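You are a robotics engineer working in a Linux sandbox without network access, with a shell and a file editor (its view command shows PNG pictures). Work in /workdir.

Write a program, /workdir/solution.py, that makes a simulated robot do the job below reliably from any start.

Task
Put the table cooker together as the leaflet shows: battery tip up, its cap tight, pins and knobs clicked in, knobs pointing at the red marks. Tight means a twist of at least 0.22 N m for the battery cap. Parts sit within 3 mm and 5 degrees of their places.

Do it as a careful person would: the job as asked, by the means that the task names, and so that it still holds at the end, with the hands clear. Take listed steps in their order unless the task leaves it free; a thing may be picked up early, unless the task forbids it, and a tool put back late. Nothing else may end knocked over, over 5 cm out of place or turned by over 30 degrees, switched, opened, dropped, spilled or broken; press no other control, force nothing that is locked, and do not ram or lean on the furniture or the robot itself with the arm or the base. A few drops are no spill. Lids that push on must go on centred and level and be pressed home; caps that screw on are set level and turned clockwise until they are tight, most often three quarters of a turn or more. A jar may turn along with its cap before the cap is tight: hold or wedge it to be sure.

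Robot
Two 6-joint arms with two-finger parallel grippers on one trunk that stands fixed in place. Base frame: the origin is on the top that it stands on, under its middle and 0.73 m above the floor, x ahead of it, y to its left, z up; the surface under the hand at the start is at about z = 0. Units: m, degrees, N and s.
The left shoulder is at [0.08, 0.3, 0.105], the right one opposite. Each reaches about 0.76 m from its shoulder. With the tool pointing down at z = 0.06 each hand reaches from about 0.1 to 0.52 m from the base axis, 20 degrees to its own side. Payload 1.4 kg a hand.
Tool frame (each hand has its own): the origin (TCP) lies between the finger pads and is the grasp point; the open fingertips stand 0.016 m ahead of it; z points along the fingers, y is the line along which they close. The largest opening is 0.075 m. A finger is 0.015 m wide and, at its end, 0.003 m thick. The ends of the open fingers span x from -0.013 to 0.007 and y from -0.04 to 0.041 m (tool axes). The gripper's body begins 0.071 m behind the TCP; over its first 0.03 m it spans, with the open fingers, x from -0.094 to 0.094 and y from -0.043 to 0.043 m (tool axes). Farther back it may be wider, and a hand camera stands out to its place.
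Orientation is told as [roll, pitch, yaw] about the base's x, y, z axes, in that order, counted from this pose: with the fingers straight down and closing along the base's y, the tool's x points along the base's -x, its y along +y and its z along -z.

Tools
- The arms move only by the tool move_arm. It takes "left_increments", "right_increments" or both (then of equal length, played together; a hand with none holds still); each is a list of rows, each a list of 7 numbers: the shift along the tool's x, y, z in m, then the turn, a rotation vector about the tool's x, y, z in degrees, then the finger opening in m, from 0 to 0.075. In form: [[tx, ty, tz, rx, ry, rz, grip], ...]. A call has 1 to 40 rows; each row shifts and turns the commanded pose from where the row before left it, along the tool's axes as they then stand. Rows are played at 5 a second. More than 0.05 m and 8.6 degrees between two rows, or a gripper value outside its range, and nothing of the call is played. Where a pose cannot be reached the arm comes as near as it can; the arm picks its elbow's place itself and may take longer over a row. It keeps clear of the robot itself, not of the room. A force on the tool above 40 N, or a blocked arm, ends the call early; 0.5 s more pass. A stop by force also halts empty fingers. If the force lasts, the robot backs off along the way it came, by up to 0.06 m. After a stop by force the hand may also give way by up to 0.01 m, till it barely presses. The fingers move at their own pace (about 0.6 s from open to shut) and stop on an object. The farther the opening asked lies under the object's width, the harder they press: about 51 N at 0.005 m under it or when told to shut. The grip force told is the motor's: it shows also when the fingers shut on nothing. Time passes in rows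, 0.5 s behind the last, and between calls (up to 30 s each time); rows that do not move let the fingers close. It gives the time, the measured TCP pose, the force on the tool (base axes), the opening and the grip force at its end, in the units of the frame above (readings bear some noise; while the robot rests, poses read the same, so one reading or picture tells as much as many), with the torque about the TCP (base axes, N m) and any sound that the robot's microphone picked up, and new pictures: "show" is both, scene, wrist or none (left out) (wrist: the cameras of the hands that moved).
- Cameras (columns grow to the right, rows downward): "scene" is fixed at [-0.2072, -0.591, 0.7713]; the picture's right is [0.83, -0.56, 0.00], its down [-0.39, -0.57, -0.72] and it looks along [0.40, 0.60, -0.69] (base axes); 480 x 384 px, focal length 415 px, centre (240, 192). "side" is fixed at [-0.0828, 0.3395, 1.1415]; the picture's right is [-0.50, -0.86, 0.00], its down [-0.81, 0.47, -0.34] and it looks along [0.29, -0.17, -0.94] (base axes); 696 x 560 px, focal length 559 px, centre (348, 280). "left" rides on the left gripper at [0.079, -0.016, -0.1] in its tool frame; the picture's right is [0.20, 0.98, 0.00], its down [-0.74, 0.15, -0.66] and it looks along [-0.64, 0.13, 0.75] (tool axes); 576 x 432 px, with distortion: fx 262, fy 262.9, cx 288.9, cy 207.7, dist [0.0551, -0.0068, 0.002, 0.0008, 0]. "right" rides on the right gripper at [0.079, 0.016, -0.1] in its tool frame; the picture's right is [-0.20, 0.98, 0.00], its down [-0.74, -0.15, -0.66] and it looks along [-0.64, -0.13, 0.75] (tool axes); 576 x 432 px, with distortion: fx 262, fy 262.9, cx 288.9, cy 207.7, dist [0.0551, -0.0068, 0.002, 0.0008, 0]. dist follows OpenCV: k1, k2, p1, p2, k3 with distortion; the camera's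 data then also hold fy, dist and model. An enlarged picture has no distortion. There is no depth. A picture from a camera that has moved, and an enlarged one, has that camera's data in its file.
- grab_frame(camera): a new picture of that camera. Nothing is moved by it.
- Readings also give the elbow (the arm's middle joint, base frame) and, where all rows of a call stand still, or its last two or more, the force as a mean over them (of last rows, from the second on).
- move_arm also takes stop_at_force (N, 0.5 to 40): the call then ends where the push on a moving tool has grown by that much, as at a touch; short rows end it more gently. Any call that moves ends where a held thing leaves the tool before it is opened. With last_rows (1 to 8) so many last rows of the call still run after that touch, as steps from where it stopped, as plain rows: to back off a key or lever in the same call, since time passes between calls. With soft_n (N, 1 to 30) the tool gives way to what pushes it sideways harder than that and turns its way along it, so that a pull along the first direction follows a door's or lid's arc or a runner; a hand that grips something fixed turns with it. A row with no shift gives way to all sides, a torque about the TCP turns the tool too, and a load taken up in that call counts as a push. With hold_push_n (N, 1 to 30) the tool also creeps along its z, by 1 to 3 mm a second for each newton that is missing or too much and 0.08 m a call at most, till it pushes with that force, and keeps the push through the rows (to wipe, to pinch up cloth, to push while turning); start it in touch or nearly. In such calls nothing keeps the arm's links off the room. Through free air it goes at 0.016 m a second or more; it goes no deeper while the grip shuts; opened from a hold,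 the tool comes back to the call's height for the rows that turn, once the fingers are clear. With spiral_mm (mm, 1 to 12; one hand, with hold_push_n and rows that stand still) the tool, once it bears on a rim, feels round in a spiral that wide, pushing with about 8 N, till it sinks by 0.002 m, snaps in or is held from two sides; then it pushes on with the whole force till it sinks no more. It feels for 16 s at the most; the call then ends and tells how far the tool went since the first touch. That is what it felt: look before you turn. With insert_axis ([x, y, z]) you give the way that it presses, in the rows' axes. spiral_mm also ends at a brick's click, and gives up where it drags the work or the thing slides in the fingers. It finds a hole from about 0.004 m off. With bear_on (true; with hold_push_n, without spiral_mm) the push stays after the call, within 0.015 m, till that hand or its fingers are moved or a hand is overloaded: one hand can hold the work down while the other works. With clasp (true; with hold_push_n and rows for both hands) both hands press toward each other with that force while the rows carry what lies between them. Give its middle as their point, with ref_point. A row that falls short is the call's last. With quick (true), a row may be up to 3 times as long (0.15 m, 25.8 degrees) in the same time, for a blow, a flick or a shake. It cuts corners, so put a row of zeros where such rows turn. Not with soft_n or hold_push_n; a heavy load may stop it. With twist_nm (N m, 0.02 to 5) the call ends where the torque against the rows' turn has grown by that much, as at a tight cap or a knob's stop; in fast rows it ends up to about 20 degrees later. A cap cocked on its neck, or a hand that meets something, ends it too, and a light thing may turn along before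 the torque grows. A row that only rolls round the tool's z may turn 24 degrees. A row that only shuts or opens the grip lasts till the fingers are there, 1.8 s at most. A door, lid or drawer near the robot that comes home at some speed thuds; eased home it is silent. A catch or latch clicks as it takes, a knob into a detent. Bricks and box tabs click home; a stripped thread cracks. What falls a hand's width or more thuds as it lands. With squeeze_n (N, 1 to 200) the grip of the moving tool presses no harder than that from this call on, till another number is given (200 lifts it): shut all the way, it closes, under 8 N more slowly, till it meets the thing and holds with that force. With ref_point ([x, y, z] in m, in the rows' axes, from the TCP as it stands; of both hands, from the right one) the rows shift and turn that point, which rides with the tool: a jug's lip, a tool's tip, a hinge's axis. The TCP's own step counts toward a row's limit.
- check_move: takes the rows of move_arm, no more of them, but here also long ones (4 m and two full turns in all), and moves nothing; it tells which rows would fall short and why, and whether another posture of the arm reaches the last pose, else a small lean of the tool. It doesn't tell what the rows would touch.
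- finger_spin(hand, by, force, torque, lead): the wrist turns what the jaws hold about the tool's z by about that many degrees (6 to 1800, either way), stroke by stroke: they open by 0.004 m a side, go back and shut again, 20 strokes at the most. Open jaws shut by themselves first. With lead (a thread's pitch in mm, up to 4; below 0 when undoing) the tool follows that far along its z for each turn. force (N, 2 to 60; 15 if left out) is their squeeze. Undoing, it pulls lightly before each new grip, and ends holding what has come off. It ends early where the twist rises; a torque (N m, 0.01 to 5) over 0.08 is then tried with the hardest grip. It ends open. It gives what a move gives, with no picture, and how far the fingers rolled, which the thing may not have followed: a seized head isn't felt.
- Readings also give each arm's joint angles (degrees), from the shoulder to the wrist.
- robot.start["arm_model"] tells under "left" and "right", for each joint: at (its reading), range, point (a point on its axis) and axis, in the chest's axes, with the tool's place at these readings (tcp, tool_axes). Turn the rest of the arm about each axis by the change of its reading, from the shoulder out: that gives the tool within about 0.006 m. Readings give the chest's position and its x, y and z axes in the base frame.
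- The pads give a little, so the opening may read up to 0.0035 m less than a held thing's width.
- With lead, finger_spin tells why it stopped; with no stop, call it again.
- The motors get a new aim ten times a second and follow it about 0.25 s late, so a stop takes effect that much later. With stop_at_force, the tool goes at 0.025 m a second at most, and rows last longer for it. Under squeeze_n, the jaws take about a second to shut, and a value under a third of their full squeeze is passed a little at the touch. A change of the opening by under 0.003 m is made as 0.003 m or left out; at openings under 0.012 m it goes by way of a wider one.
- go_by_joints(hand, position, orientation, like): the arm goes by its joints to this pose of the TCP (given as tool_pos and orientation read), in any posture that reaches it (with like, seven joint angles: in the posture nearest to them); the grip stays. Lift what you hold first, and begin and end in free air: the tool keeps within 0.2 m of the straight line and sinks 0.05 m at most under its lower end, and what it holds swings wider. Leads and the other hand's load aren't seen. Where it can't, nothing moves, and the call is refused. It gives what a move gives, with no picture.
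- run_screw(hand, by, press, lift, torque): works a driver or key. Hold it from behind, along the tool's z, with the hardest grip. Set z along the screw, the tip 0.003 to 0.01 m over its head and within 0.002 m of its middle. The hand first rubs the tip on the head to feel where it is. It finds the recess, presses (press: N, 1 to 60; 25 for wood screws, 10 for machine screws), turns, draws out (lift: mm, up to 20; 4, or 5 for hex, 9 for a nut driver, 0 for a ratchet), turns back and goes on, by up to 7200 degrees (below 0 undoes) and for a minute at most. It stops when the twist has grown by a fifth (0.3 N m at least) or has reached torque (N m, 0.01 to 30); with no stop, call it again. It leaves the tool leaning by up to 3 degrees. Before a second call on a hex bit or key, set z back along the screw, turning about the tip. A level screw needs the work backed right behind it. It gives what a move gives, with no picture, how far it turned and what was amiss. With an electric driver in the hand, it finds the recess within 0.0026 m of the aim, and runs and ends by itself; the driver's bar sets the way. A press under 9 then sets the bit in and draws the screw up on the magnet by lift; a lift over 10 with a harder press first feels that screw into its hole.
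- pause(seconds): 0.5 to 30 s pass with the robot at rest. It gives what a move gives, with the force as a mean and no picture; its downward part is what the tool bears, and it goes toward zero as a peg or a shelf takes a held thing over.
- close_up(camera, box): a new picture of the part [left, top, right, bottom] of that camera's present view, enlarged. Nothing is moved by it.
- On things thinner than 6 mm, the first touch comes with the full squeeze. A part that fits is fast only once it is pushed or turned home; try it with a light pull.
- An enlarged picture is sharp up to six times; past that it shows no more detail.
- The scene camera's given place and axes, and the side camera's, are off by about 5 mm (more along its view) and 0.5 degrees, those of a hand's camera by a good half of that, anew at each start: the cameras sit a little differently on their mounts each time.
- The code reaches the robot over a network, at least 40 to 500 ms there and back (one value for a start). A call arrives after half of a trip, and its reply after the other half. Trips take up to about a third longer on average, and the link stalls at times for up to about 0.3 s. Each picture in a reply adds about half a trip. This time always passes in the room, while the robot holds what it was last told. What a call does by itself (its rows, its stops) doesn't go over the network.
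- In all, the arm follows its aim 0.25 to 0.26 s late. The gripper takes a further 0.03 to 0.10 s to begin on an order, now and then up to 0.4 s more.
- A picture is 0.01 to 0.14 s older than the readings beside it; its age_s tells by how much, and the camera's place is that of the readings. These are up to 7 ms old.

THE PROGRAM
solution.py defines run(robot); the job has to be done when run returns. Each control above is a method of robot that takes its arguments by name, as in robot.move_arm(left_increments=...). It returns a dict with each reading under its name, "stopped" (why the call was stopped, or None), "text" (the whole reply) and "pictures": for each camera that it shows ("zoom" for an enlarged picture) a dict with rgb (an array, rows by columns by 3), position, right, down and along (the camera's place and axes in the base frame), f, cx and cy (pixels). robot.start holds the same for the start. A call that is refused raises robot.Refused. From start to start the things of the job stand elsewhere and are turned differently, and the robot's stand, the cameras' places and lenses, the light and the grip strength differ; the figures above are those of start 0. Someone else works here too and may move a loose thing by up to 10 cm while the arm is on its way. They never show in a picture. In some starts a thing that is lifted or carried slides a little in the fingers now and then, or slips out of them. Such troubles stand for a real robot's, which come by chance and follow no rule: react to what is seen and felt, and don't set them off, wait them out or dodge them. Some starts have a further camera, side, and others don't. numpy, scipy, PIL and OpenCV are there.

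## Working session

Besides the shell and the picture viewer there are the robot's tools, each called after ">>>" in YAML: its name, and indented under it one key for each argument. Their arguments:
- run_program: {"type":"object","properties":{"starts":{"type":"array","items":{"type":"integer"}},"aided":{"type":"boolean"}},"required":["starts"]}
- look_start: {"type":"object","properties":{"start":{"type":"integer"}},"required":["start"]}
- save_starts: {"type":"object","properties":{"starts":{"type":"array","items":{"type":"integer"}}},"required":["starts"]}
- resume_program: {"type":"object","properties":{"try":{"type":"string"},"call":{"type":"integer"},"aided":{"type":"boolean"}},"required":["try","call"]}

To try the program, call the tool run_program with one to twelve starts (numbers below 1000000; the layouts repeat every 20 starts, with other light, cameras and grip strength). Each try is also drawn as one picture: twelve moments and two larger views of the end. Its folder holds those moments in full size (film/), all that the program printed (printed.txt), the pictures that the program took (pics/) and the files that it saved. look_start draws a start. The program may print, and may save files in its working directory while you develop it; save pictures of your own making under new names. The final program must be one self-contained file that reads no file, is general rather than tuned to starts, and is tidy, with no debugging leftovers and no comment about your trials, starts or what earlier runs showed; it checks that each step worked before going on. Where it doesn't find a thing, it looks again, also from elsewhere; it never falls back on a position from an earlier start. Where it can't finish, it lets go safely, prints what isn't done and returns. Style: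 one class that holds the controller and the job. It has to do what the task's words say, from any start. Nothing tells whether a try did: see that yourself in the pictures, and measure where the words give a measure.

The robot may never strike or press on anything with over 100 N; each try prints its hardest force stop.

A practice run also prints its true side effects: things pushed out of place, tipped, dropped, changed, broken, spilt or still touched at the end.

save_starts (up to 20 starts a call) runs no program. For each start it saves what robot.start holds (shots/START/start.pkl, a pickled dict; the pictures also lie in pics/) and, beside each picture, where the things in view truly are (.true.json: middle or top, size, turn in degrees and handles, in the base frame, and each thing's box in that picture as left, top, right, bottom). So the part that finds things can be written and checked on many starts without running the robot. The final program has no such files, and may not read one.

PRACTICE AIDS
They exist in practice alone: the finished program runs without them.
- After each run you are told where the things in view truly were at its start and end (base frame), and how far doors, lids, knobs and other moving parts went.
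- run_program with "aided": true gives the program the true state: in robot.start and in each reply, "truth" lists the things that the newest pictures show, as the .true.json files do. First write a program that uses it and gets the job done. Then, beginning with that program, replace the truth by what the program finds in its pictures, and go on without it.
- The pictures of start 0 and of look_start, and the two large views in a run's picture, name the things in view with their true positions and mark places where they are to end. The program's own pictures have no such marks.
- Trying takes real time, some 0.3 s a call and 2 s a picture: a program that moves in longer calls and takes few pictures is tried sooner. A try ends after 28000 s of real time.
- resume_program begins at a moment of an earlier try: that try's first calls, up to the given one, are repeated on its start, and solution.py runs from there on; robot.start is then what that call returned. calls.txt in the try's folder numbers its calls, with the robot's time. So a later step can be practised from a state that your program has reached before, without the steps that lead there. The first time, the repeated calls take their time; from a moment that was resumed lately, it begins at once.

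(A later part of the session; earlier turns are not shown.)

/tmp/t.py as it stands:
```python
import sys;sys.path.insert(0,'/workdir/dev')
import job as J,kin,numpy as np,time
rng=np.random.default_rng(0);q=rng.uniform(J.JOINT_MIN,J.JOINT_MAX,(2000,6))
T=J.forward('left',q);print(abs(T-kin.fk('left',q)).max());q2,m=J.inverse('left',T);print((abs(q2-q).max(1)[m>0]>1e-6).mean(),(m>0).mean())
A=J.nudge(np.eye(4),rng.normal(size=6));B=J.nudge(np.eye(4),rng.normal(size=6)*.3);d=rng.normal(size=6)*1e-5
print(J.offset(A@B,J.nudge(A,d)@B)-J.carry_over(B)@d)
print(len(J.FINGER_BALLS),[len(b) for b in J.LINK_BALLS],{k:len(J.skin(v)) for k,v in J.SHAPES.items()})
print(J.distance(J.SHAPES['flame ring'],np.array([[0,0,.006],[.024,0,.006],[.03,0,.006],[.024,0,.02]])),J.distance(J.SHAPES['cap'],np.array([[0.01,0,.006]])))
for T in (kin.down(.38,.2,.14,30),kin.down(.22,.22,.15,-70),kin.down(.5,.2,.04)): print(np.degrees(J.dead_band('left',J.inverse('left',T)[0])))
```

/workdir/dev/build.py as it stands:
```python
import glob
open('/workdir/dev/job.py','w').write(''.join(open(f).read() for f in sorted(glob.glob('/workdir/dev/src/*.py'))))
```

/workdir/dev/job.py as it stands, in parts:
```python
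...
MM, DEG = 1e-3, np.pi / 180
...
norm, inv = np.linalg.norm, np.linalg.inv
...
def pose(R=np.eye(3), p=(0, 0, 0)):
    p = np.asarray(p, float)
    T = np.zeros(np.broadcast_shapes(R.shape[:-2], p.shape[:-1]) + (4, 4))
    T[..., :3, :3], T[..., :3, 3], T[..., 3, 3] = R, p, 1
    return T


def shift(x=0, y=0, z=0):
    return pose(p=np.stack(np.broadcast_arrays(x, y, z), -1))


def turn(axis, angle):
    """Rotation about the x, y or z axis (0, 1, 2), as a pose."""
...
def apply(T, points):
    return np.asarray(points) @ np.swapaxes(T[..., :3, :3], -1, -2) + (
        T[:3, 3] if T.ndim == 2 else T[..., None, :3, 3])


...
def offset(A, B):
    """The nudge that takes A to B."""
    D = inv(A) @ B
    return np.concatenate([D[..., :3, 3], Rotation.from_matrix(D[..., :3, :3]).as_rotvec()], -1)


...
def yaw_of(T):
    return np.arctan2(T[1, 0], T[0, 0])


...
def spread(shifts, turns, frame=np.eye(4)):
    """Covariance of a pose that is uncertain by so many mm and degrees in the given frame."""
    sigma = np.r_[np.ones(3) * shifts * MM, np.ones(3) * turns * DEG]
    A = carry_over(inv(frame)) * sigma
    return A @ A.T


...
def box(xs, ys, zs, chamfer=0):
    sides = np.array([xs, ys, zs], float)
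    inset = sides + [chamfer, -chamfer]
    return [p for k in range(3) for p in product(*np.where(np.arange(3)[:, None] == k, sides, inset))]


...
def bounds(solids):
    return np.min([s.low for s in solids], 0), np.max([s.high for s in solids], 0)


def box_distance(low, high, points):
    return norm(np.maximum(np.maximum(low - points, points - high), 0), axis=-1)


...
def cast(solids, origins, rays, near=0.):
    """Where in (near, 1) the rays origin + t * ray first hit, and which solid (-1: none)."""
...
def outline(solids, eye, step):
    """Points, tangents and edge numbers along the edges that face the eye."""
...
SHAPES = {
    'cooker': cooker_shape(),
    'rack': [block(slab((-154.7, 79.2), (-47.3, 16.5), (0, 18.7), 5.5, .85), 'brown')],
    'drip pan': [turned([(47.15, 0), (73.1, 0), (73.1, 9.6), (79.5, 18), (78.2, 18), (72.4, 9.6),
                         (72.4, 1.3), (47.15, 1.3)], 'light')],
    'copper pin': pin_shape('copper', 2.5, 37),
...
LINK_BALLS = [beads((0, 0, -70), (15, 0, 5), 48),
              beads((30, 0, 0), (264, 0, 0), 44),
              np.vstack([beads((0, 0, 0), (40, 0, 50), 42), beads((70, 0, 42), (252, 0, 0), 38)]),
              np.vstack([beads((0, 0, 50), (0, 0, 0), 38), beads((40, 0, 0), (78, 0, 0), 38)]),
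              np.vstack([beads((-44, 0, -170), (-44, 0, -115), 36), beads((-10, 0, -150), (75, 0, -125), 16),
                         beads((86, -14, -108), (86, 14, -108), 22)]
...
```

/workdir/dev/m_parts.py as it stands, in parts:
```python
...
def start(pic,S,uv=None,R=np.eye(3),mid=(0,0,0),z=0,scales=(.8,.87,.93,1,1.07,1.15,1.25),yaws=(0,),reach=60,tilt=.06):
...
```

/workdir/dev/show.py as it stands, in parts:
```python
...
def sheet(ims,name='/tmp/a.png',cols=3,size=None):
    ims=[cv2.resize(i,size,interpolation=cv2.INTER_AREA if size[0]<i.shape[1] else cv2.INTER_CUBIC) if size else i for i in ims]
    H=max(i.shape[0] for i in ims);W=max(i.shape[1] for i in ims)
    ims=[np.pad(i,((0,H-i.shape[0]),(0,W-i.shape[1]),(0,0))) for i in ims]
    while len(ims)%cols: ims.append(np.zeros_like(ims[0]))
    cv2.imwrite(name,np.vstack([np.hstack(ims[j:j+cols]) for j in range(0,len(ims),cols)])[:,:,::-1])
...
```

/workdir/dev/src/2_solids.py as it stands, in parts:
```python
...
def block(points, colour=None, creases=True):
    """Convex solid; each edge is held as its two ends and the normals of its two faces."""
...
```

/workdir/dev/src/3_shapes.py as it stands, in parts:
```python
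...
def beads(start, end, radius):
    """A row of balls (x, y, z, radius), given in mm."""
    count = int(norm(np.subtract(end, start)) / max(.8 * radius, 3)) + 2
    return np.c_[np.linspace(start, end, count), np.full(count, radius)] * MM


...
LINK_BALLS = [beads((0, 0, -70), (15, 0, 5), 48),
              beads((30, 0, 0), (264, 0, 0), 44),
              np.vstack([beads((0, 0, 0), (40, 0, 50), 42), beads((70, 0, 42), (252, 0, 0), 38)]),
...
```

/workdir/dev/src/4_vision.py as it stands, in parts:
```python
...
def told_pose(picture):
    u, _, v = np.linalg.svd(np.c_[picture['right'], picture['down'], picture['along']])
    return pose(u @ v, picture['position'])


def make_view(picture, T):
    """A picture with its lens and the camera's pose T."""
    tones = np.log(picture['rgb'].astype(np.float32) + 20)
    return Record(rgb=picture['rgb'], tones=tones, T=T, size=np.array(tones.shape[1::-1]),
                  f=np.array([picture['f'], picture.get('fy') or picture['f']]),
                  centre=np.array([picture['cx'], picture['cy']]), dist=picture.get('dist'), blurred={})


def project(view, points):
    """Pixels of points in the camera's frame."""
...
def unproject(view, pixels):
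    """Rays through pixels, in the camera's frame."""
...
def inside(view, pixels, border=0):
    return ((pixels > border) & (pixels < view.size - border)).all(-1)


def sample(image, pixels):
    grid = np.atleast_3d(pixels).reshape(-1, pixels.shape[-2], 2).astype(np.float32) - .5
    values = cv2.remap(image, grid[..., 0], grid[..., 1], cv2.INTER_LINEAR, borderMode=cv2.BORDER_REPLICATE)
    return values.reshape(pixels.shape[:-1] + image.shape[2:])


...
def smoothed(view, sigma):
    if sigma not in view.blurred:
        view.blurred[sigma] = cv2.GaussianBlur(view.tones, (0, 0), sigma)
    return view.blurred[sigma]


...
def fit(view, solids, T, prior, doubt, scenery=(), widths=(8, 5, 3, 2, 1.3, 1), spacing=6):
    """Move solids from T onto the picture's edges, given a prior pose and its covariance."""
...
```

View /tmp/a.png

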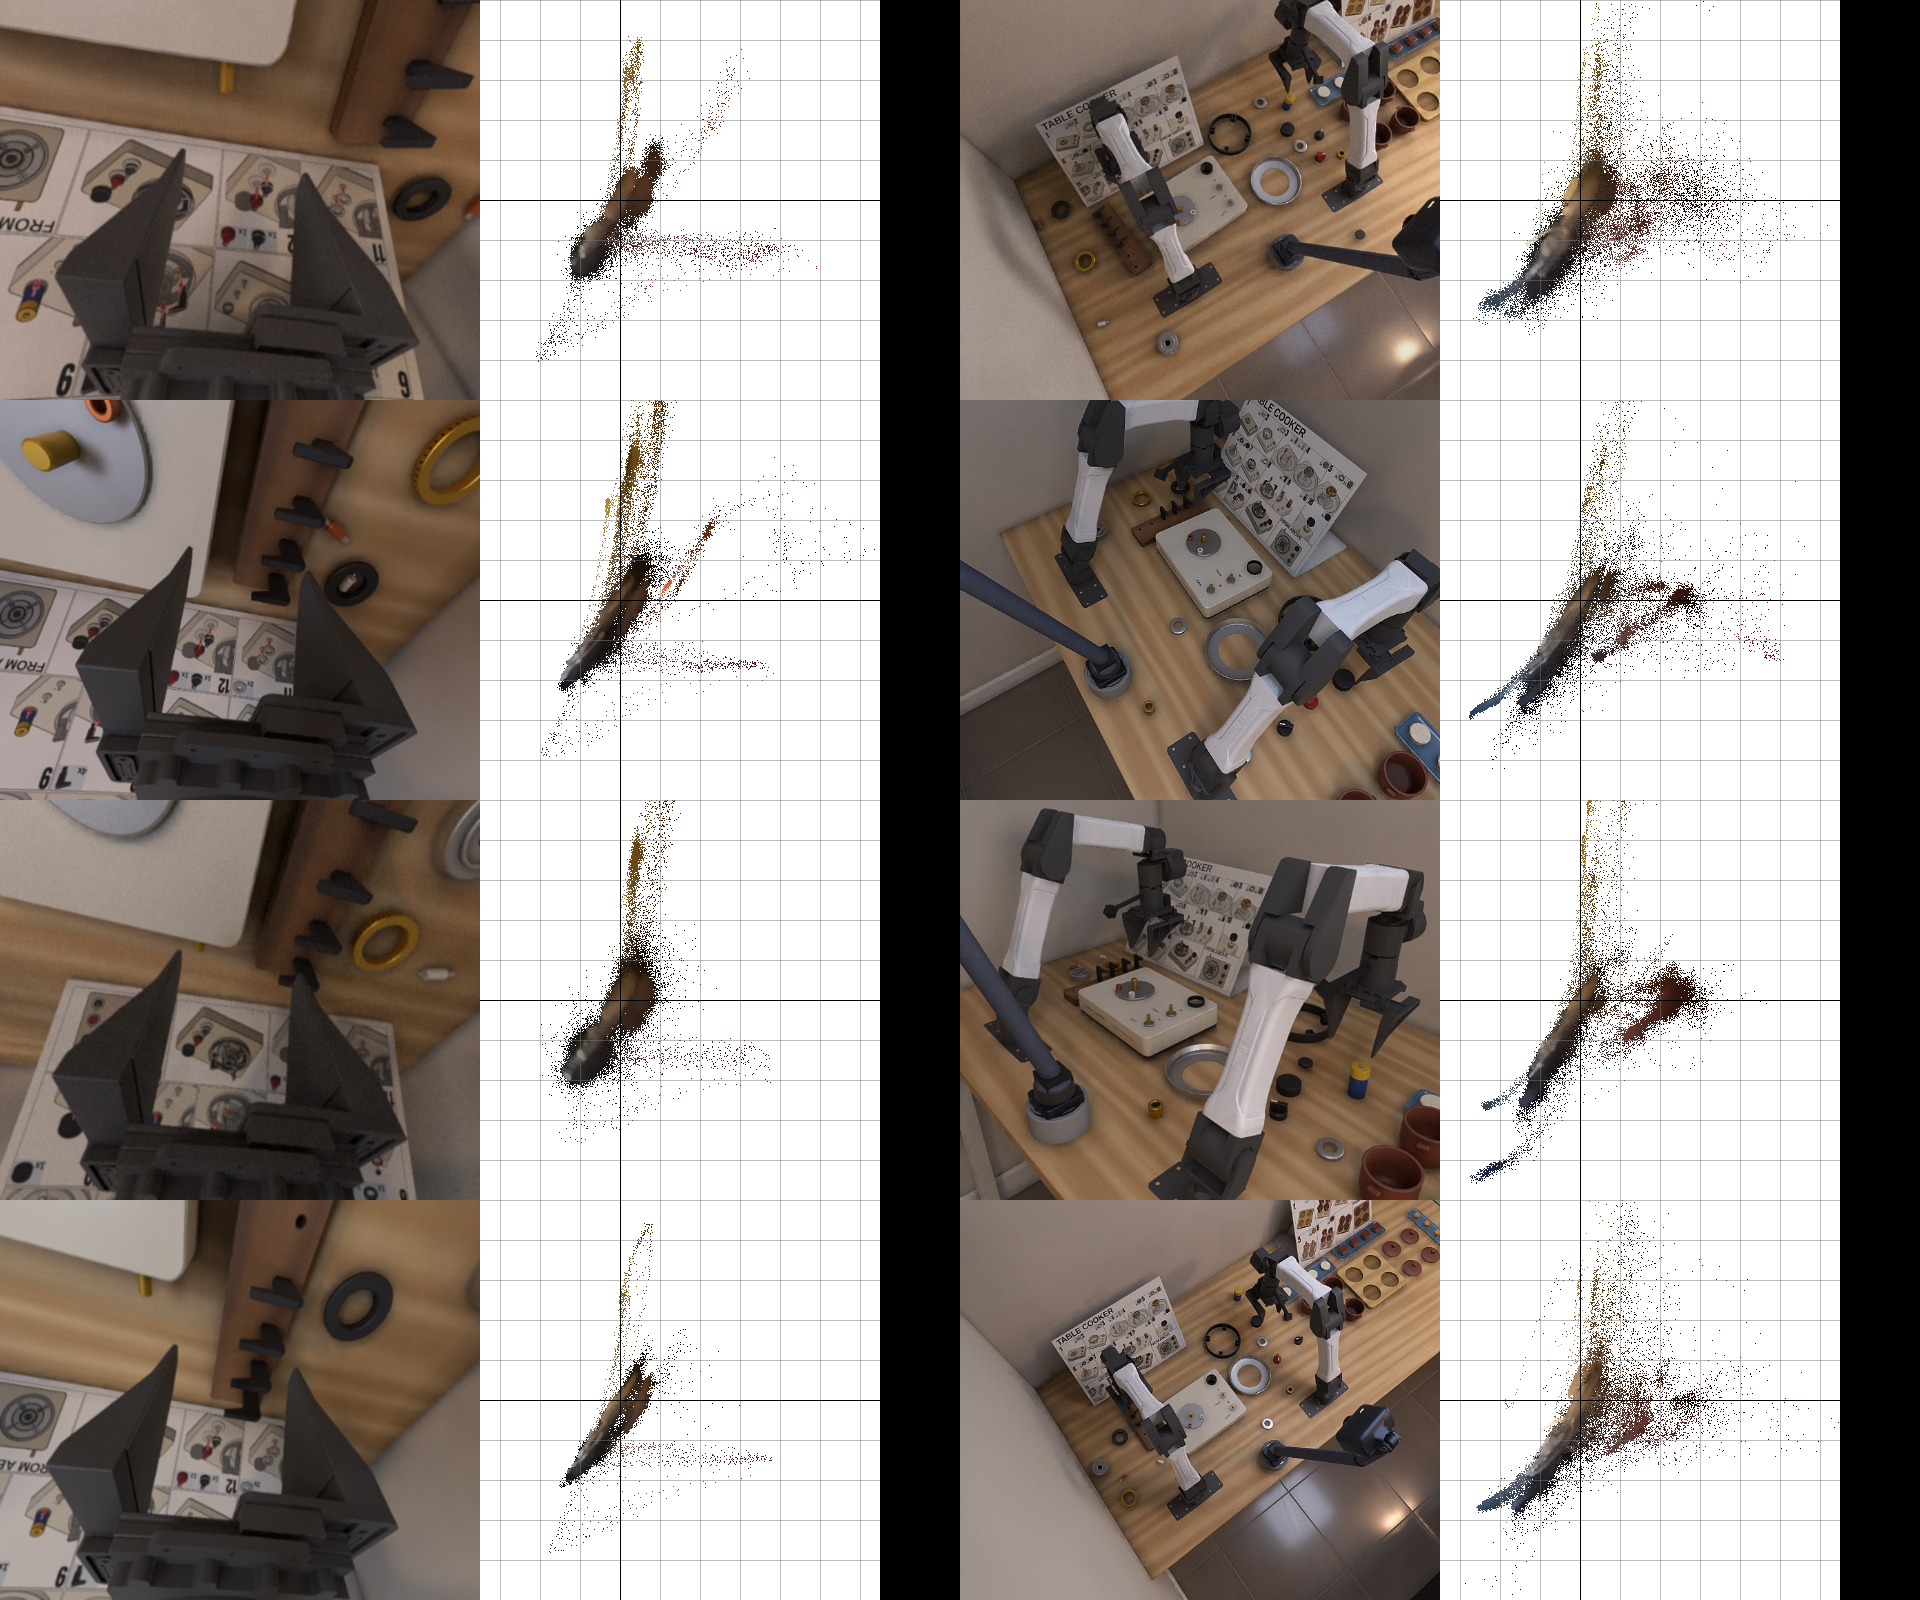

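```bash
cd /workdir/dev/src
cat > 5_colour.py <<'E'
COLOURS = ('wood', 'light', 'dark', 'brass', 'copper', 'red', 'blue', 'brown')


def shades(view):
    """Brightness, redness and blueness of each pixel."""
    tones = np.log(cv2.GaussianBlur(view.rgb.astype(np.float32), (0, 0), 1) + 4)
    return np.stack([tones.mean(2), tones[..., 0] - tones[..., 1], tones[..., 2] - tones[..., 1]], -1)


def wood_shade(views):
    """The shade of the table top as one camera shows it."""
    S = np.vstack([shades(view)[::4, ::4].reshape(-1, 3) for view in views])
    return np.median(S[(S[:, 0] > 3.8) & (abs(S[:, 1] - .3) < .18) & (abs(S[:, 2] + .5) < .28)], 0)


def colours(view):
    """For each pixel its index in COLOURS, judged against the table top."""
    if view.labels is None:
        bright, red, blue = np.moveaxis(shades(view) - view.wood, -1, 0)
        warm = red + .55 * blue
        wood = ((abs(blue) < .12) & (abs(warm) < .06) & (bright > -.8)).astype(np.float32)
        window = (int(.35 * view.f[0]) | 1,) * 2
        bright = bright - cv2.blur(bright * wood, window) / (cv2.blur(wood, window) + .003)
        view.labels = np.select(
            [(warm > .3) & (blue > -.6 * warm + .2), (warm > .15) & (red > .22), (blue < -.3) & (warm < -.1),
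             blue > .6, (bright < -.35) & (blue > .14), blue > .16, warm > .055],
            [5, 4, 3, 6, 2, 1, 7]).astype(np.uint8)
    return view.labels


def colour_at(view, pixels):
    u, v = np.moveaxis(np.clip(pixels, 0, view.size - 1).astype(int), -1, 0)
    return colours(view)[v, u]


def corners(solids, T):
    return apply(T, list(product(*zip(*bounds(solids)))))


def likeness(view, solids, T, scenery=()):
    """How well the picture's colours match solids at T, from 0 to 1."""
    frame = project(view, apply(inv(view.T), corners(solids, T)))
    low, high = np.maximum(frame.min(0) - 3, 0), np.minimum(frame.max(0) + 3, view.size)
    if (high - low).min() < 4:
        return 0
    pixels = np.stack(np.meshgrid(*np.linspace(low, high, 44).T), -1).reshape(-1, 2)
    eye, ends = view.T[:3, 3], apply(view.T, 2 * unproject(view, pixels))
    hits = [cast(S, apply(inv(U), eye), (ends - eye) @ U[:3, :3]) for S, U in [(solids, T), *scenery]]
    depths, which = np.array([t for t, _ in hits]), hits[0][1]
    wanted = np.array([COLOURS.index(s.colour) if s.colour else -1 for s in solids] + [-1])[which]
    own, bare = (wanted >= 0) & (depths.argmin(0) == 0), depths.min(0) == 1
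    if own.sum() < 20:
        return 0
    found = colour_at(view, pixels)
    spill = (found[bare] == np.bincount(wanted[own]).argmax()).sum()
    return (found == wanted)[own].sum() / (own.sum() + spill)


def grid(xs, ys, step, z=0):
    x, y = np.meshgrid(np.arange(*xs, step), np.arange(*ys, step), indexing='ij')
    return np.stack([x, y, np.full_like(x, z)], -1)


def spot_large(view, solids, count=4):
    """Likely poses of a big flat-topped thing, from its top's outline and colour."""
    step, top = 4 * MM, solids[0]
    pixels = project(view, apply(inv(view.T), cells := grid((-.1, .75), (-.3, .85), step, top.high[2])))
    shown = inside(view, pixels, 2).astype(np.float32)
    tones = cv2.GaussianBlur(sample(smoothed(view, .7), pixels), (0, 0), 1.2)
    gx, gy = cv2.Sobel(tones, -1, 0, 1) / 8, cv2.Sobel(tones, -1, 1, 0) / 8
    xx, yy, xy = (gx * gx).sum(2), (gy * gy).sum(2), (gx * gy).sum(2)
    fields = [shown * g / (xx + yy + .02 ** 2) for g in (xx - yy, 2 * xy)]
    fields.append(shown * (colour_at(view, pixels) == COLOURS.index(top.colour)))
    middle = (top.low + top.high) / 2 * [1, 1, 0]
    points, tangents, _ = outline(solids, middle + 9 * Z + MM * X, step / 2)
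    fill = grid(*np.c_[top.low, top.high][:2], step).reshape(-1, 3)
    r, found = int(norm(top.high - middle) / step) + 3, []
    for R in turn(2, np.arange(-180, 180, 4) * DEG):
        a, b = apply(R, tangents)[:, :2].T
        scores = 0
        for field, where, value in zip(fields, (points, points, fill), (b * b - a * a, -2 * a * b, .5)):
            kernel = np.zeros((2 * r + 1,) * 2, np.float32)
            np.add.at(kernel, tuple((apply(R, where - middle)[:, :2] / step + r + .5).astype(int).T),
                      value / len(where))
            scores = scores + cv2.filter2D(field, -1, kernel, borderType=cv2.BORDER_CONSTANT)
        best = np.unravel_index(scores.argmax(), scores.shape)
        found.append((scores[best], shift(*cells[best][:2]) @ R @ pose(p=-middle)))
    chosen = []
    for _, T in sorted(found, key=lambda f: -f[0]):
        if all(norm(offset(U, T) * [30, 30, 30, 0, 0, 4]) > 1 for U in chosen):
            chosen.append(T)
    return chosen[:count]


def ball_gap(balls, others):
    """Distance of each ball from the nearest of the others."""
    gap = box_distance((others[:, :3] - others[:, 3:]).min(0), (others[:, :3] + others[:, 3:]).max(0), balls[:, :3])
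    near = gap < .08
    gap[near] = (norm(balls[near, None, :3] - others[:, :3], axis=2) - others[:, 3]).min(1)
    return gap - balls[:, 3]


def clear_of_balls(balls, points, eye):
    """Which points no ball hides from the eye."""
    rays, centres = points - eye, balls[:, :3] - eye
    length, along = (rays * rays).sum(1)[:, None], rays @ centres.T
    t = np.clip(along / length, 0, 1)
    return ((centres * centres).sum(1) - 2 * t * along + t * t * length > balls[:, 3] ** 2).all(1)


E
sed -i 's/dist=picture.get(.dist.), blurred={})/dist=picture.get('"'dist'"'),\n                  blurred={}, wood=wood, labels=None)/; s/def make_view(picture, T):/def make_view(picture, T, wood=None):/' 4_vision.py
cd ..; python build.py; cat > /tmp/c.py <<'E'
import sys;sys.path.insert(0,'/workdir/dev')
from job import *;import pickle,json,time
from show import sheet
np.set_printoptions(precision=3,suppress=True,linewidth=200)
PAL=np.array([(200,160,110),(255,255,255),(0,0,0),(255,255,0),(255,120,0),(255,0,0),(0,0,255),(130,70,60)],np.uint8)
ims=[]
for s in range(20):
    r=pickle.load(open(f'../shots/{s}/start.pkl','rb'));p=r['pictures']['scene'];v=make_view(p,told_pose(p));v.wood=wood_shade([v])
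    t0=time.time();S=SHAPES['cooker'];c=spot_large(v,S);t1=time.time()
    F=[fit(v,S,T,T,spread((10,10,8),(.7,.7,4)),widths=(4,3,2,1.2),spacing=4) for T in c];L=[likeness(v,S,f.T) for f in F]
    tr=[t for t in json.load(open(f'../shots/{s}/pics/000_scene.true.json'))['things'] if t['name']=='table cooker'][0]
    k=np.argmax([f.score*l for f,l in zip(F,L)]);T=F[k].T
    print(s,k,np.array([f.score for f in F]),np.array(L),(apply(T,[.011,-.042,0])-tr['centre'])[:2],round(yaw_of(T)/DEG-90-tr['yaw']),round(t1-t0,1),round(time.time()-t1,1))
    if s<6: ims+=[p['rgb'],PAL[colours(v)]]
sheet(ims,'/tmp/a.png',4)
E
python /tmp/c.py
```

```text
0 0 [0.811 0.447 0.666 0.569] [0.661 0.596 0.639 0.602] [-0.008 -0.006] 0 0.8 0.2
1 0 [0.788 0.48  0.602 0.425] [0.643 0.598 0.616 0.426] [-0.006 -0.008] 0 0.8 0.2
2 0 [0.744 0.413 0.574 0.415] [0.767 0.728 0.712 0.43 ] [0.    0.005] 0 0.8 0.2
3 0 [0.843 0.468 0.637 0.639] [0.828 0.664 0.425 0.402] [ 0.006 -0.001] -1 0.9 0.2
4 0 [0.799 0.446 0.596 0.758] [0.577 0.542 0.537 0.577] [-0.002 -0.002] 0 0.8 0.2
5 0 [0.839 0.335 0.58  0.82 ] [0.624 0.521 0.324 0.627] [-0.016 -0.009] 1 0.8 0.2
6 0 [0.81  0.402 0.728 0.554] [0.757 0.719 0.753 0.352] [0.008 0.001] -1 0.8 0.2
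7 0 [0.779 0.413 0.502 0.458] [0.615 0.589 0.467 0.449] [ 0.007 -0.011] -1 0.8 0.2
8 0 [0.817 0.424 0.572 0.388] [0.649 0.602 0.591 0.559] [0.    0.008] 0 0.8 0.2
9 2 [0.804 0.335 0.807 0.554] [0.83  0.8   0.848 0.479] [0.003 0.012] 0 0.8 0.2
10 1 [0.461 0.541 0.472 0.239] [0.54  0.568 0.544 0.402] [-0.008 -0.002] 0 0.8 0.2
11 0 [0.808 0.402 0.532 0.726] [0.843 0.791 0.593 0.833] [0.003 0.008] 0 0.7 0.2
12 0 [0.635 0.59  0.479 0.406] [0.613 0.338 0.618 0.   ] [0.006 0.023] -1 0.8 0.2
13 0 [0.804 0.384 0.518 0.517] [0.906 0.864 0.72  0.586] [-0.004 -0.011] -1 0.8 0.2
14 0 [0.772 0.345 0.757 0.351] [0.758 0.715 0.761 0.539] [-0.005  0.01 ] -1 0.8 0.2
15 0 [0.552 0.493 0.399 0.45 ] [0.775 0.685 0.698 0.671] [0.021 0.007] 0 0.8 0.2
16 0 [0.772 0.611 0.579 0.474] [0.612 0.573 0.562 0.436] [-0.001  0.007] 0 0.8 0.2
17 0 [0.796 0.408 0.761 0.494] [0.826 0.789 0.815 0.656] [-0.001  0.002] 1 0.8 0.2
18 0 [0.632 0.439 0.509 0.603] [0.607 0.    0.501 0.378] [0.011 0.005] 0 0.8 0.2
19 0 [0.823 0.332 0.583 0.807] [0.83  0.786 0.466 0.827] [ 0.002 -0.004] -1 0.8 0.2
```

View /tmp/a.png

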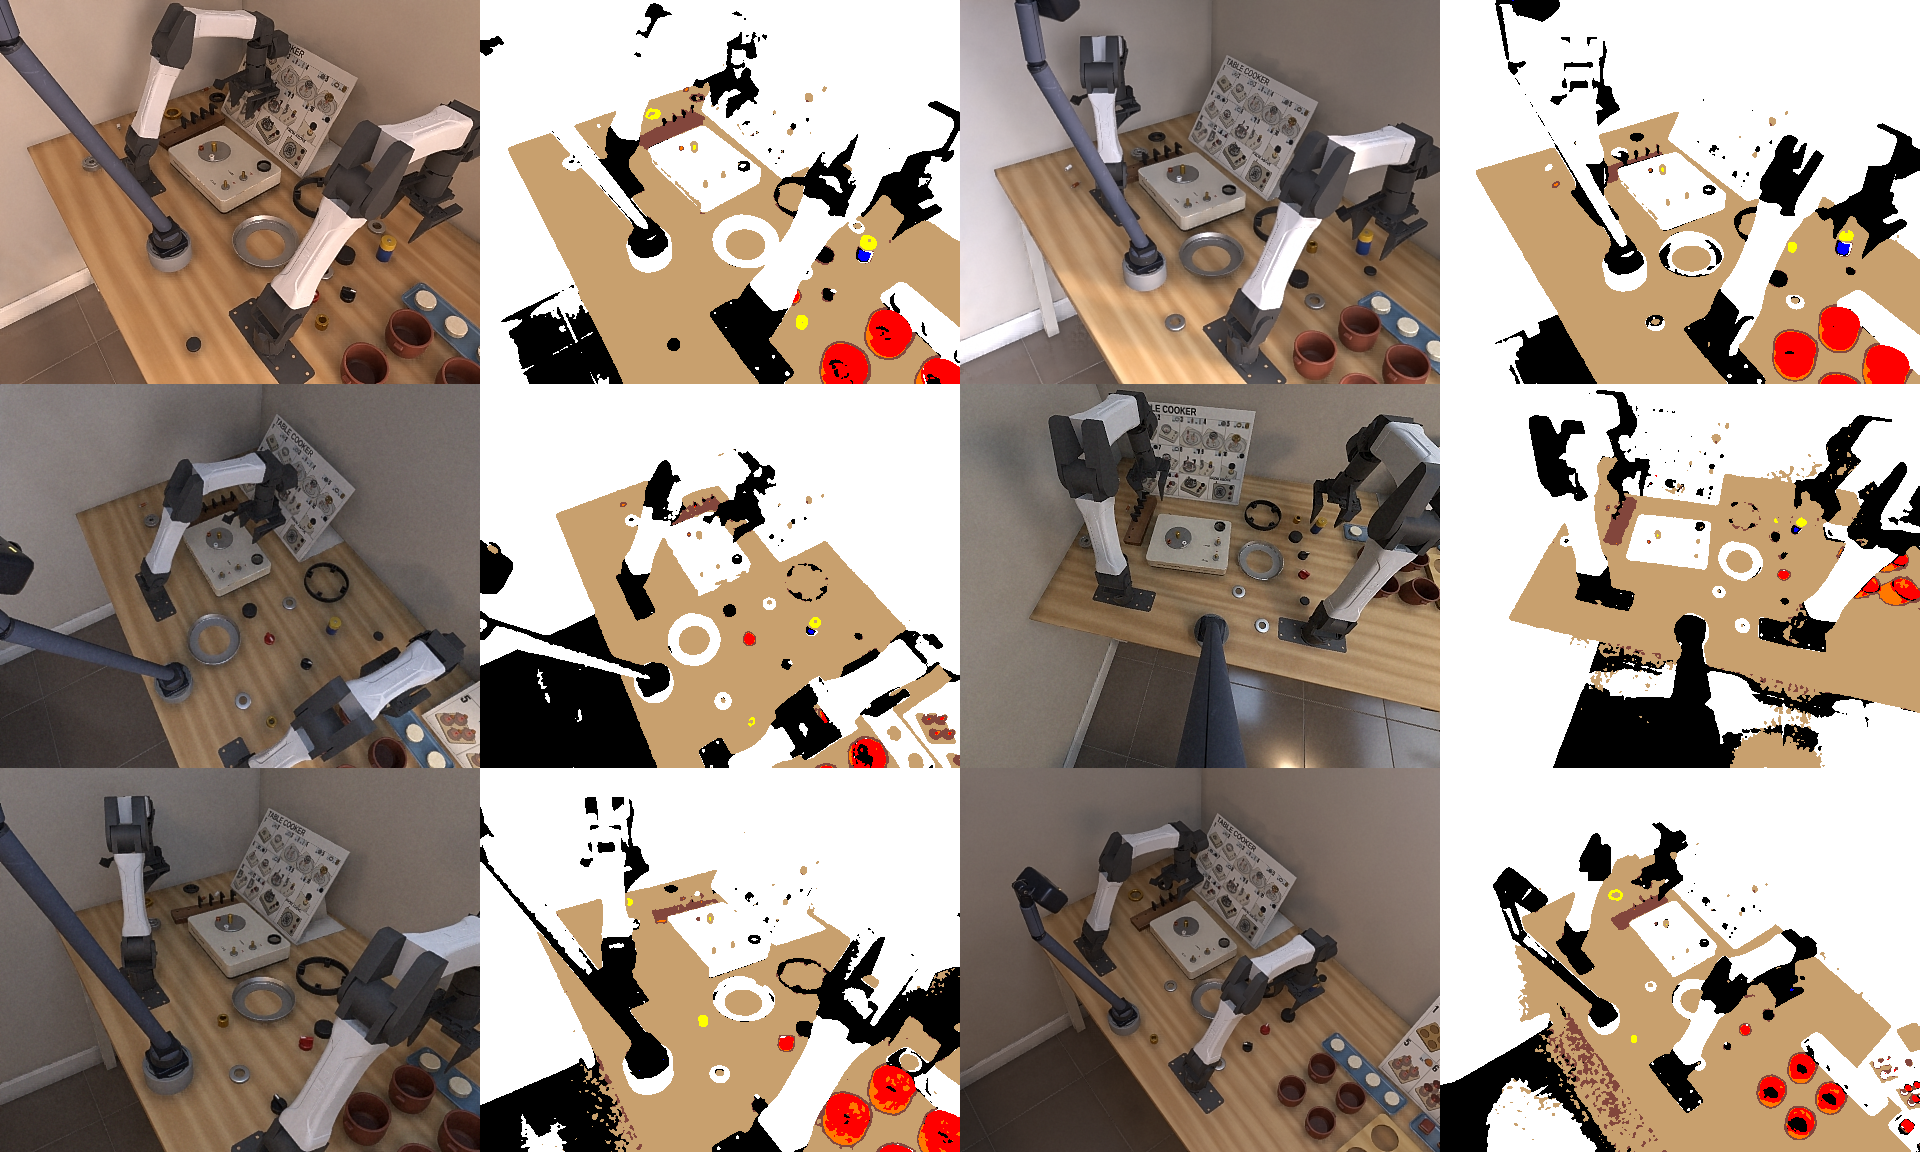

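```bash
cd /workdir/dev; cat > ed.py <<'E'
def sub(name,old,new,count=1):
    import glob
    f=glob.glob(f'/workdir/dev/src/{name}*.py')[0];s=open(f).read();assert s.count(old)>=1,(name,old);assert count!=1 or s.count(old)==1,('many',old)
    open(f,'w').write(s.replace(old,new))
def between(name,start,end,new):
    import glob
    f=glob.glob(f'/workdir/dev/src/{name}*.py')[0];s=open(f).read();a=s.index(start);b=s.index(end,a+1) if end else len(s)
    open(f,'w').write(s[:a]+new+s[b:])
E
python - <<'E'
from ed import *
sub('3',"beads((30, 0, 0), (264, 0, 0), 44)","beads((70, 0, 0), (264, 0, 0), 44)")
sub('6',", block(box((-2e3, 2e3), (-2e3, 2e3), (0, 90)))]","]")
sub('6',"self.screens, self.clutter = [], None","self.screens, self.clutter, self.headroom = [], None, .115")
sub('6',"(balls[..., 2] - balls[..., 3]).min(1)","(balls[..., 2] - balls[..., 3])[:, len(LINK_BALLS[1]):].min(1)")
sub('6',".min(1), .075)))",".min(1), self.headroom)))")
sub('7',"(height > .075)","(height > self.headroom)")
E
python build.py; python /tmp/t.py
```

```text
[[157.6  158.87 159.43 159.24 158.19 156.07]
 [537.8  528.78 516.01 499.99 481.14 459.79]
 [116.   149.75 182.06 212.8  241.93 269.44]]
(array([0.02]), array([0.25]))
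[[ 397.9   375.9   348.21  316.34  281.88  246.44]
 [-293.   -293.89 -294.84 -295.84 -296.87 -297.91]
 [ 123.8   166.97  203.66  233.16  255.11  269.44]]
(array([0.02]), array([0.25]))
60 0.03862786293029785 [24.5  16.61 13.33  8.81 22.53 67.17]
1 0.008521795272827148
1 0.005958080291748047
1 0.005916595458984375
1 0.005811452865600586
60 0.28635334968566895 [17.85 15.8  22.09 21.71 29.62 84.97]
1 0.020166397094726562
1 0.027292728424072266
1 0.024567127227783203
1 0.024194955825805664
```

```bash
cd /workdir/dev; python - <<'E'
from ed import *
sub('6',"np.minimum(gap, own.min((1, 2)))","np.minimum(gap, own.min((1, 2)) + .012)")
E
python build.py
```

```text
(no output)
```

>>> run_program:
  starts: [0,3,5,19]

```text
start 0: the program ran to its end; ended at 254 s after 78 calls; force stops 0; side effects: none; picture: runs/011_start0/film.png
truly, at the start (base frame, m): table cooker middle [0.268, 0.17, 0.044], turned -87.0 degrees; drip pan middle [0.201, -0.1, 0.009], turned -94.0 degrees; burner head middle [-0.035, 0.418, 0.01], turned 75.0 degrees; inner flame crown middle [0.168, -0.331, 0.011], turned -174.0 degrees; brass flame ring middle [0.281, 0.522, 0.006], turned 103.0 degrees; flame ring cover middle [0.459, 0.523, 0.006], turned 173.0 degrees; crown cover middle [-0.067, -0.226, 0.007], turned 153.0 degrees; wind guard middle [0.411, -0.06, 0.011], turned -89.0 degrees; pot rest middle [0.378, 0.418, 0.032], turned -82.0 degrees; pot rest middle [0.341, 0.413, 0.032], turned -82.0 degrees; pot rest middle [0.303, 0.407, 0.032], turned -82.0 degrees; pot rest middle [0.265, 0.402, 0.032], turned -82.0 degrees; battery middle [0.405, -0.284, 0.031], turned -100.0 degrees; knob collar middle [0.261, -0.238, 0.004], turned -21.0 degrees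; knob collar middle [0.461, -0.214, 0.004], turned -124.0 degrees; spark plug middle [0.102, 0.552, 0.006], turned -106.0 degrees
truly, at the end (base frame, m): table cooker middle [0.268, 0.17, 0.044], turned -87.0 degrees; drip pan middle [0.201, -0.1, 0.009], turned -94.0 degrees; burner head middle [-0.035, 0.418, 0.01], turned 75.0 degrees; inner flame crown middle [0.168, -0.331, 0.011], turned -174.0 degrees; brass flame ring middle [0.281, 0.522, 0.006], turned 103.0 degrees; flame ring cover middle [0.459, 0.523, 0.006], turned 173.0 degrees; crown cover middle [-0.067, -0.226, 0.007], turned 153.0 degrees; wind guard middle [0.411, -0.06, 0.011], turned -89.0 degrees; pot rest middle [0.378, 0.418, 0.032], turned -82.0 degrees; pot rest middle [0.341, 0.413, 0.032], turned -82.0 degrees; pot rest middle [0.303, 0.407, 0.032], turned -82.0 degrees; pot rest middle [0.265, 0.402, 0.032], turned -82.0 degrees; battery middle [0.405, -0.284, 0.031], turned -100.0 degrees; knob collar middle [0.261, -0.238, 0.004], turned -21.0 degrees; knob collar middle [0.461, -0.214, 0.004], turned -124.0 degrees; spark plug middle [0.102, 0.552, 0.006], turned -106.0 degrees

start 3: the program ran to its end; ended at 244 s after 77 calls; force stops 0; side effects: none; picture: runs/011_start3/film.png
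truly, at the start (base frame, m): table cooker middle [0.298, 0.128, 0.044], turned -86.0 degrees; drip pan middle [0.283, -0.125, 0.009], turned -90.0 degrees; burner head middle [0.231, 0.508, 0.01], turned 12.0 degrees; inner flame crown middle [0.495, -0.252, 0.011], turned 33.0 degrees; brass flame ring middle [0.334, 0.463, 0.006], turned -117.0 degrees; flame ring cover middle [0.181, 0.362, 0.006], turned 130.0 degrees; crown cover middle [0.161, -0.277, 0.007], turned 14.0 degrees; wind guard middle [0.492, -0.119, 0.011], turned -94.0 degrees; pot rest middle [0.466, 0.352, 0.032], turned -89.0 degrees; pot rest middle [0.428, 0.351, 0.032], turned -89.0 degrees; pot rest middle [0.39, 0.35, 0.032], turned -89.0 degrees; pot rest middle [0.352, 0.349, 0.032], turned -89.0 degrees; battery middle [0.463, -0.323, 0.031], turned -53.0 degrees; knob collar middle [0.151, -0.065, 0.004], turned 161.0 degrees; knob collar middle [0.055, -0.149, 0.004], turned -41.0 degrees; spark plug middle [0.562, 0.518, 0.006], turned -152.0 degrees
truly, at the end (base frame, m): table cooker middle [0.298, 0.128, 0.044], turned -86.0 degrees; drip pan middle [0.283, -0.125, 0.009], turned -90.0 degrees; burner head middle [0.231, 0.508, 0.01], turned 12.0 degrees; inner flame crown middle [0.495, -0.252, 0.011], turned 33.0 degrees; brass flame ring middle [0.334, 0.463, 0.006], turned -117.0 degrees; flame ring cover middle [0.181, 0.362, 0.006], turned 130.0 degrees; crown cover middle [0.161, -0.277, 0.007], turned 14.0 degrees; wind guard middle [0.492, -0.119, 0.011], turned -94.0 degrees; pot rest middle [0.466, 0.352, 0.032], turned -89.0 degrees; pot rest middle [0.428, 0.351, 0.032], turned -89.0 degrees; pot rest middle [0.39, 0.35, 0.032], turned -89.0 degrees;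 pot rest middle [0.352, 0.349, 0.032], turned -89.0 degrees; battery middle [0.463, -0.323, 0.031], turned -53.0 degrees; knob collar middle [0.151, -0.065, 0.004], turned 161.0 degrees; knob collar middle [0.055, -0.149, 0.004], turned -41.0 degrees; spark plug middle [0.562, 0.518, 0.006], turned -152.0 degrees

start 5: the program ran to its end; ended at 240 s after 79 calls; force stops 0; side effects: none; picture: runs/011_start5/film.png
truly, at the start (base frame, m): table cooker middle [0.376, 0.13, 0.044], turned -93.0 degrees; drip pan middle [0.281, -0.106, 0.009], turned -89.0 degrees; burner head middle [0.165, 0.408, 0.01], turned 95.0 degrees; inner flame crown middle [0.039, -0.112, 0.011], turned 16.0 degrees; brass flame ring middle [0.33, 0.454, 0.006], turned 125.0 degrees; flame ring cover middle [0.453, 0.432, 0.006], turned -112.0 degrees; crown cover middle [0.627, -0.256, 0.007], turned -34.0 degrees; wind guard middle [0.464, -0.141, 0.011], turned 4.0 degrees; pot rest middle [0.453, 0.329, 0.032], turned -90.0 degrees; pot rest middle [0.415, 0.329, 0.032], turned -90.0 degrees; pot rest middle [0.377, 0.329, 0.032], turned -90.0 degrees; pot rest middle [0.339, 0.329, 0.032], turned -90.0 degrees; battery middle [0.568, -0.265, 0.031], turned -9.0 degrees; knob collar middle [0.151, -0.294, 0.004], turned -68.0 degrees; knob collar middle [0.197, 0.027, 0.004], turned 0.0 degrees; spark plug middle [0.452, 0.426, 0.008], turned -59.0 degrees
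truly, at the end (base frame, m): table cooker middle [0.376, 0.13, 0.044], turned -93.0 degrees; drip pan middle [0.281, -0.106, 0.009], turned -89.0 degrees; burner head middle [0.165, 0.408, 0.01], turned 95.0 degrees; inner flame crown middle [0.039, -0.112, 0.011], turned 16.0 degrees; brass flame ring middle [0.33, 0.454, 0.006], turned 125.0 degrees; flame ring cover middle [0.453, 0.432, 0.006], turned -112.0 degrees; crown cover middle [0.627, -0.256, 0.007], turned -34.0 degrees; wind guard middle [0.464, -0.141, 0.011], turned 4.0 degrees; pot rest middle [0.453, 0.329, 0.032], turned -90.0 degrees; pot rest middle [0.415, 0.329, 0.032], turned -90.0 degrees; pot rest middle [0.377, 0.329, 0.032], turned -90.0 degrees; pot rest middle [0.339, 0.329, 0.032], turned -90.0 degrees; battery middle [0.568, -0.265, 0.031], turned -9.0 degrees; knob collar middle [0.151, -0.294, 0.004], turned -68.0 degrees; knob collar middle [0.197, 0.027, 0.004], turned 0.0 degrees; spark plug middle [0.452, 0.426, 0.008], turned -59.0 degrees

start 19: the program ran to its end; ended at 200 s after 72 calls; force stops 0; side effects: none; picture: runs/011_start19/film.png
truly, at the start (base frame, m): table cooker middle [0.28, 0.162, 0.044], turned -90.0 degrees; drip pan middle [0.253, -0.081, 0.009], turned -92.0 degrees; burner head middle [0.296, 0.464, 0.01], turned 45.0 degrees; inner flame crown middle [0.124, -0.149, 0.011], turned -46.0 degrees; brass flame ring middle [0.186, 0.435, 0.006], turned 131.0 degrees; flame ring cover middle [0.192, 0.533, 0.006], turned -75.0 degrees; crown cover middle [0.561, -0.294, 0.007], turned -30.0 degrees; wind guard middle [0.592, -0.116, 0.011], turned 82.0 degrees; pot rest middle [0.468, 0.356, 0.032], turned -95.0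 degrees; pot rest middle [0.43, 0.36, 0.032], turned -95.0 degrees; pot rest middle [0.392, 0.363, 0.032], turned -95.0 degrees; pot rest middle [0.354, 0.367, 0.032], turned -95.0 degrees; battery middle [0.374, -0.138, 0.031], turned 21.0 degrees; knob collar middle [0.477, -0.309, 0.004], turned 133.0 degrees; knob collar middle [0.345, -0.328, 0.004], turned 150.0 degrees; spark plug middle [0.438, 0.489, 0.006], turned 26.0 degrees
truly, at the end (base frame, m): table cooker middle [0.28, 0.162, 0.044], turned -90.0 degrees; drip pan middle [0.253, -0.081, 0.009], turned -92.0 degrees; burner head middle [0.296, 0.464, 0.01], turned 45.0 degrees; inner flame crown middle [0.124, -0.149, 0.011], turned -46.0 degrees; brass flame ring middle [0.186, 0.435, 0.006], turned 131.0 degrees; flame ring cover middle [0.192, 0.533, 0.006], turned -75.0 degrees; crown cover middle [0.561, -0.294, 0.007], turned -30.0 degrees; wind guard middle [0.592, -0.116, 0.011], turned 82.0 degrees; pot rest middle [0.468, 0.356, 0.032], turned -95.0 degrees; pot rest middle [0.43, 0.36, 0.032], turned -95.0 degrees; pot rest middle [0.392, 0.363, 0.032], turned -95.0 degrees; pot rest middle [0.354, 0.367, 0.032], turned -95.0 degrees; battery middle [0.374, -0.138, 0.031], turned 21.0 degrees; knob collar middle [0.477, -0.309, 0.004], turned 133.0 degrees; knob collar middle [0.345, -0.328, 0.004], turned 150.0 degrees; spark plug middle [0.438, 0.489, 0.006], turned 26.0 degrees
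```

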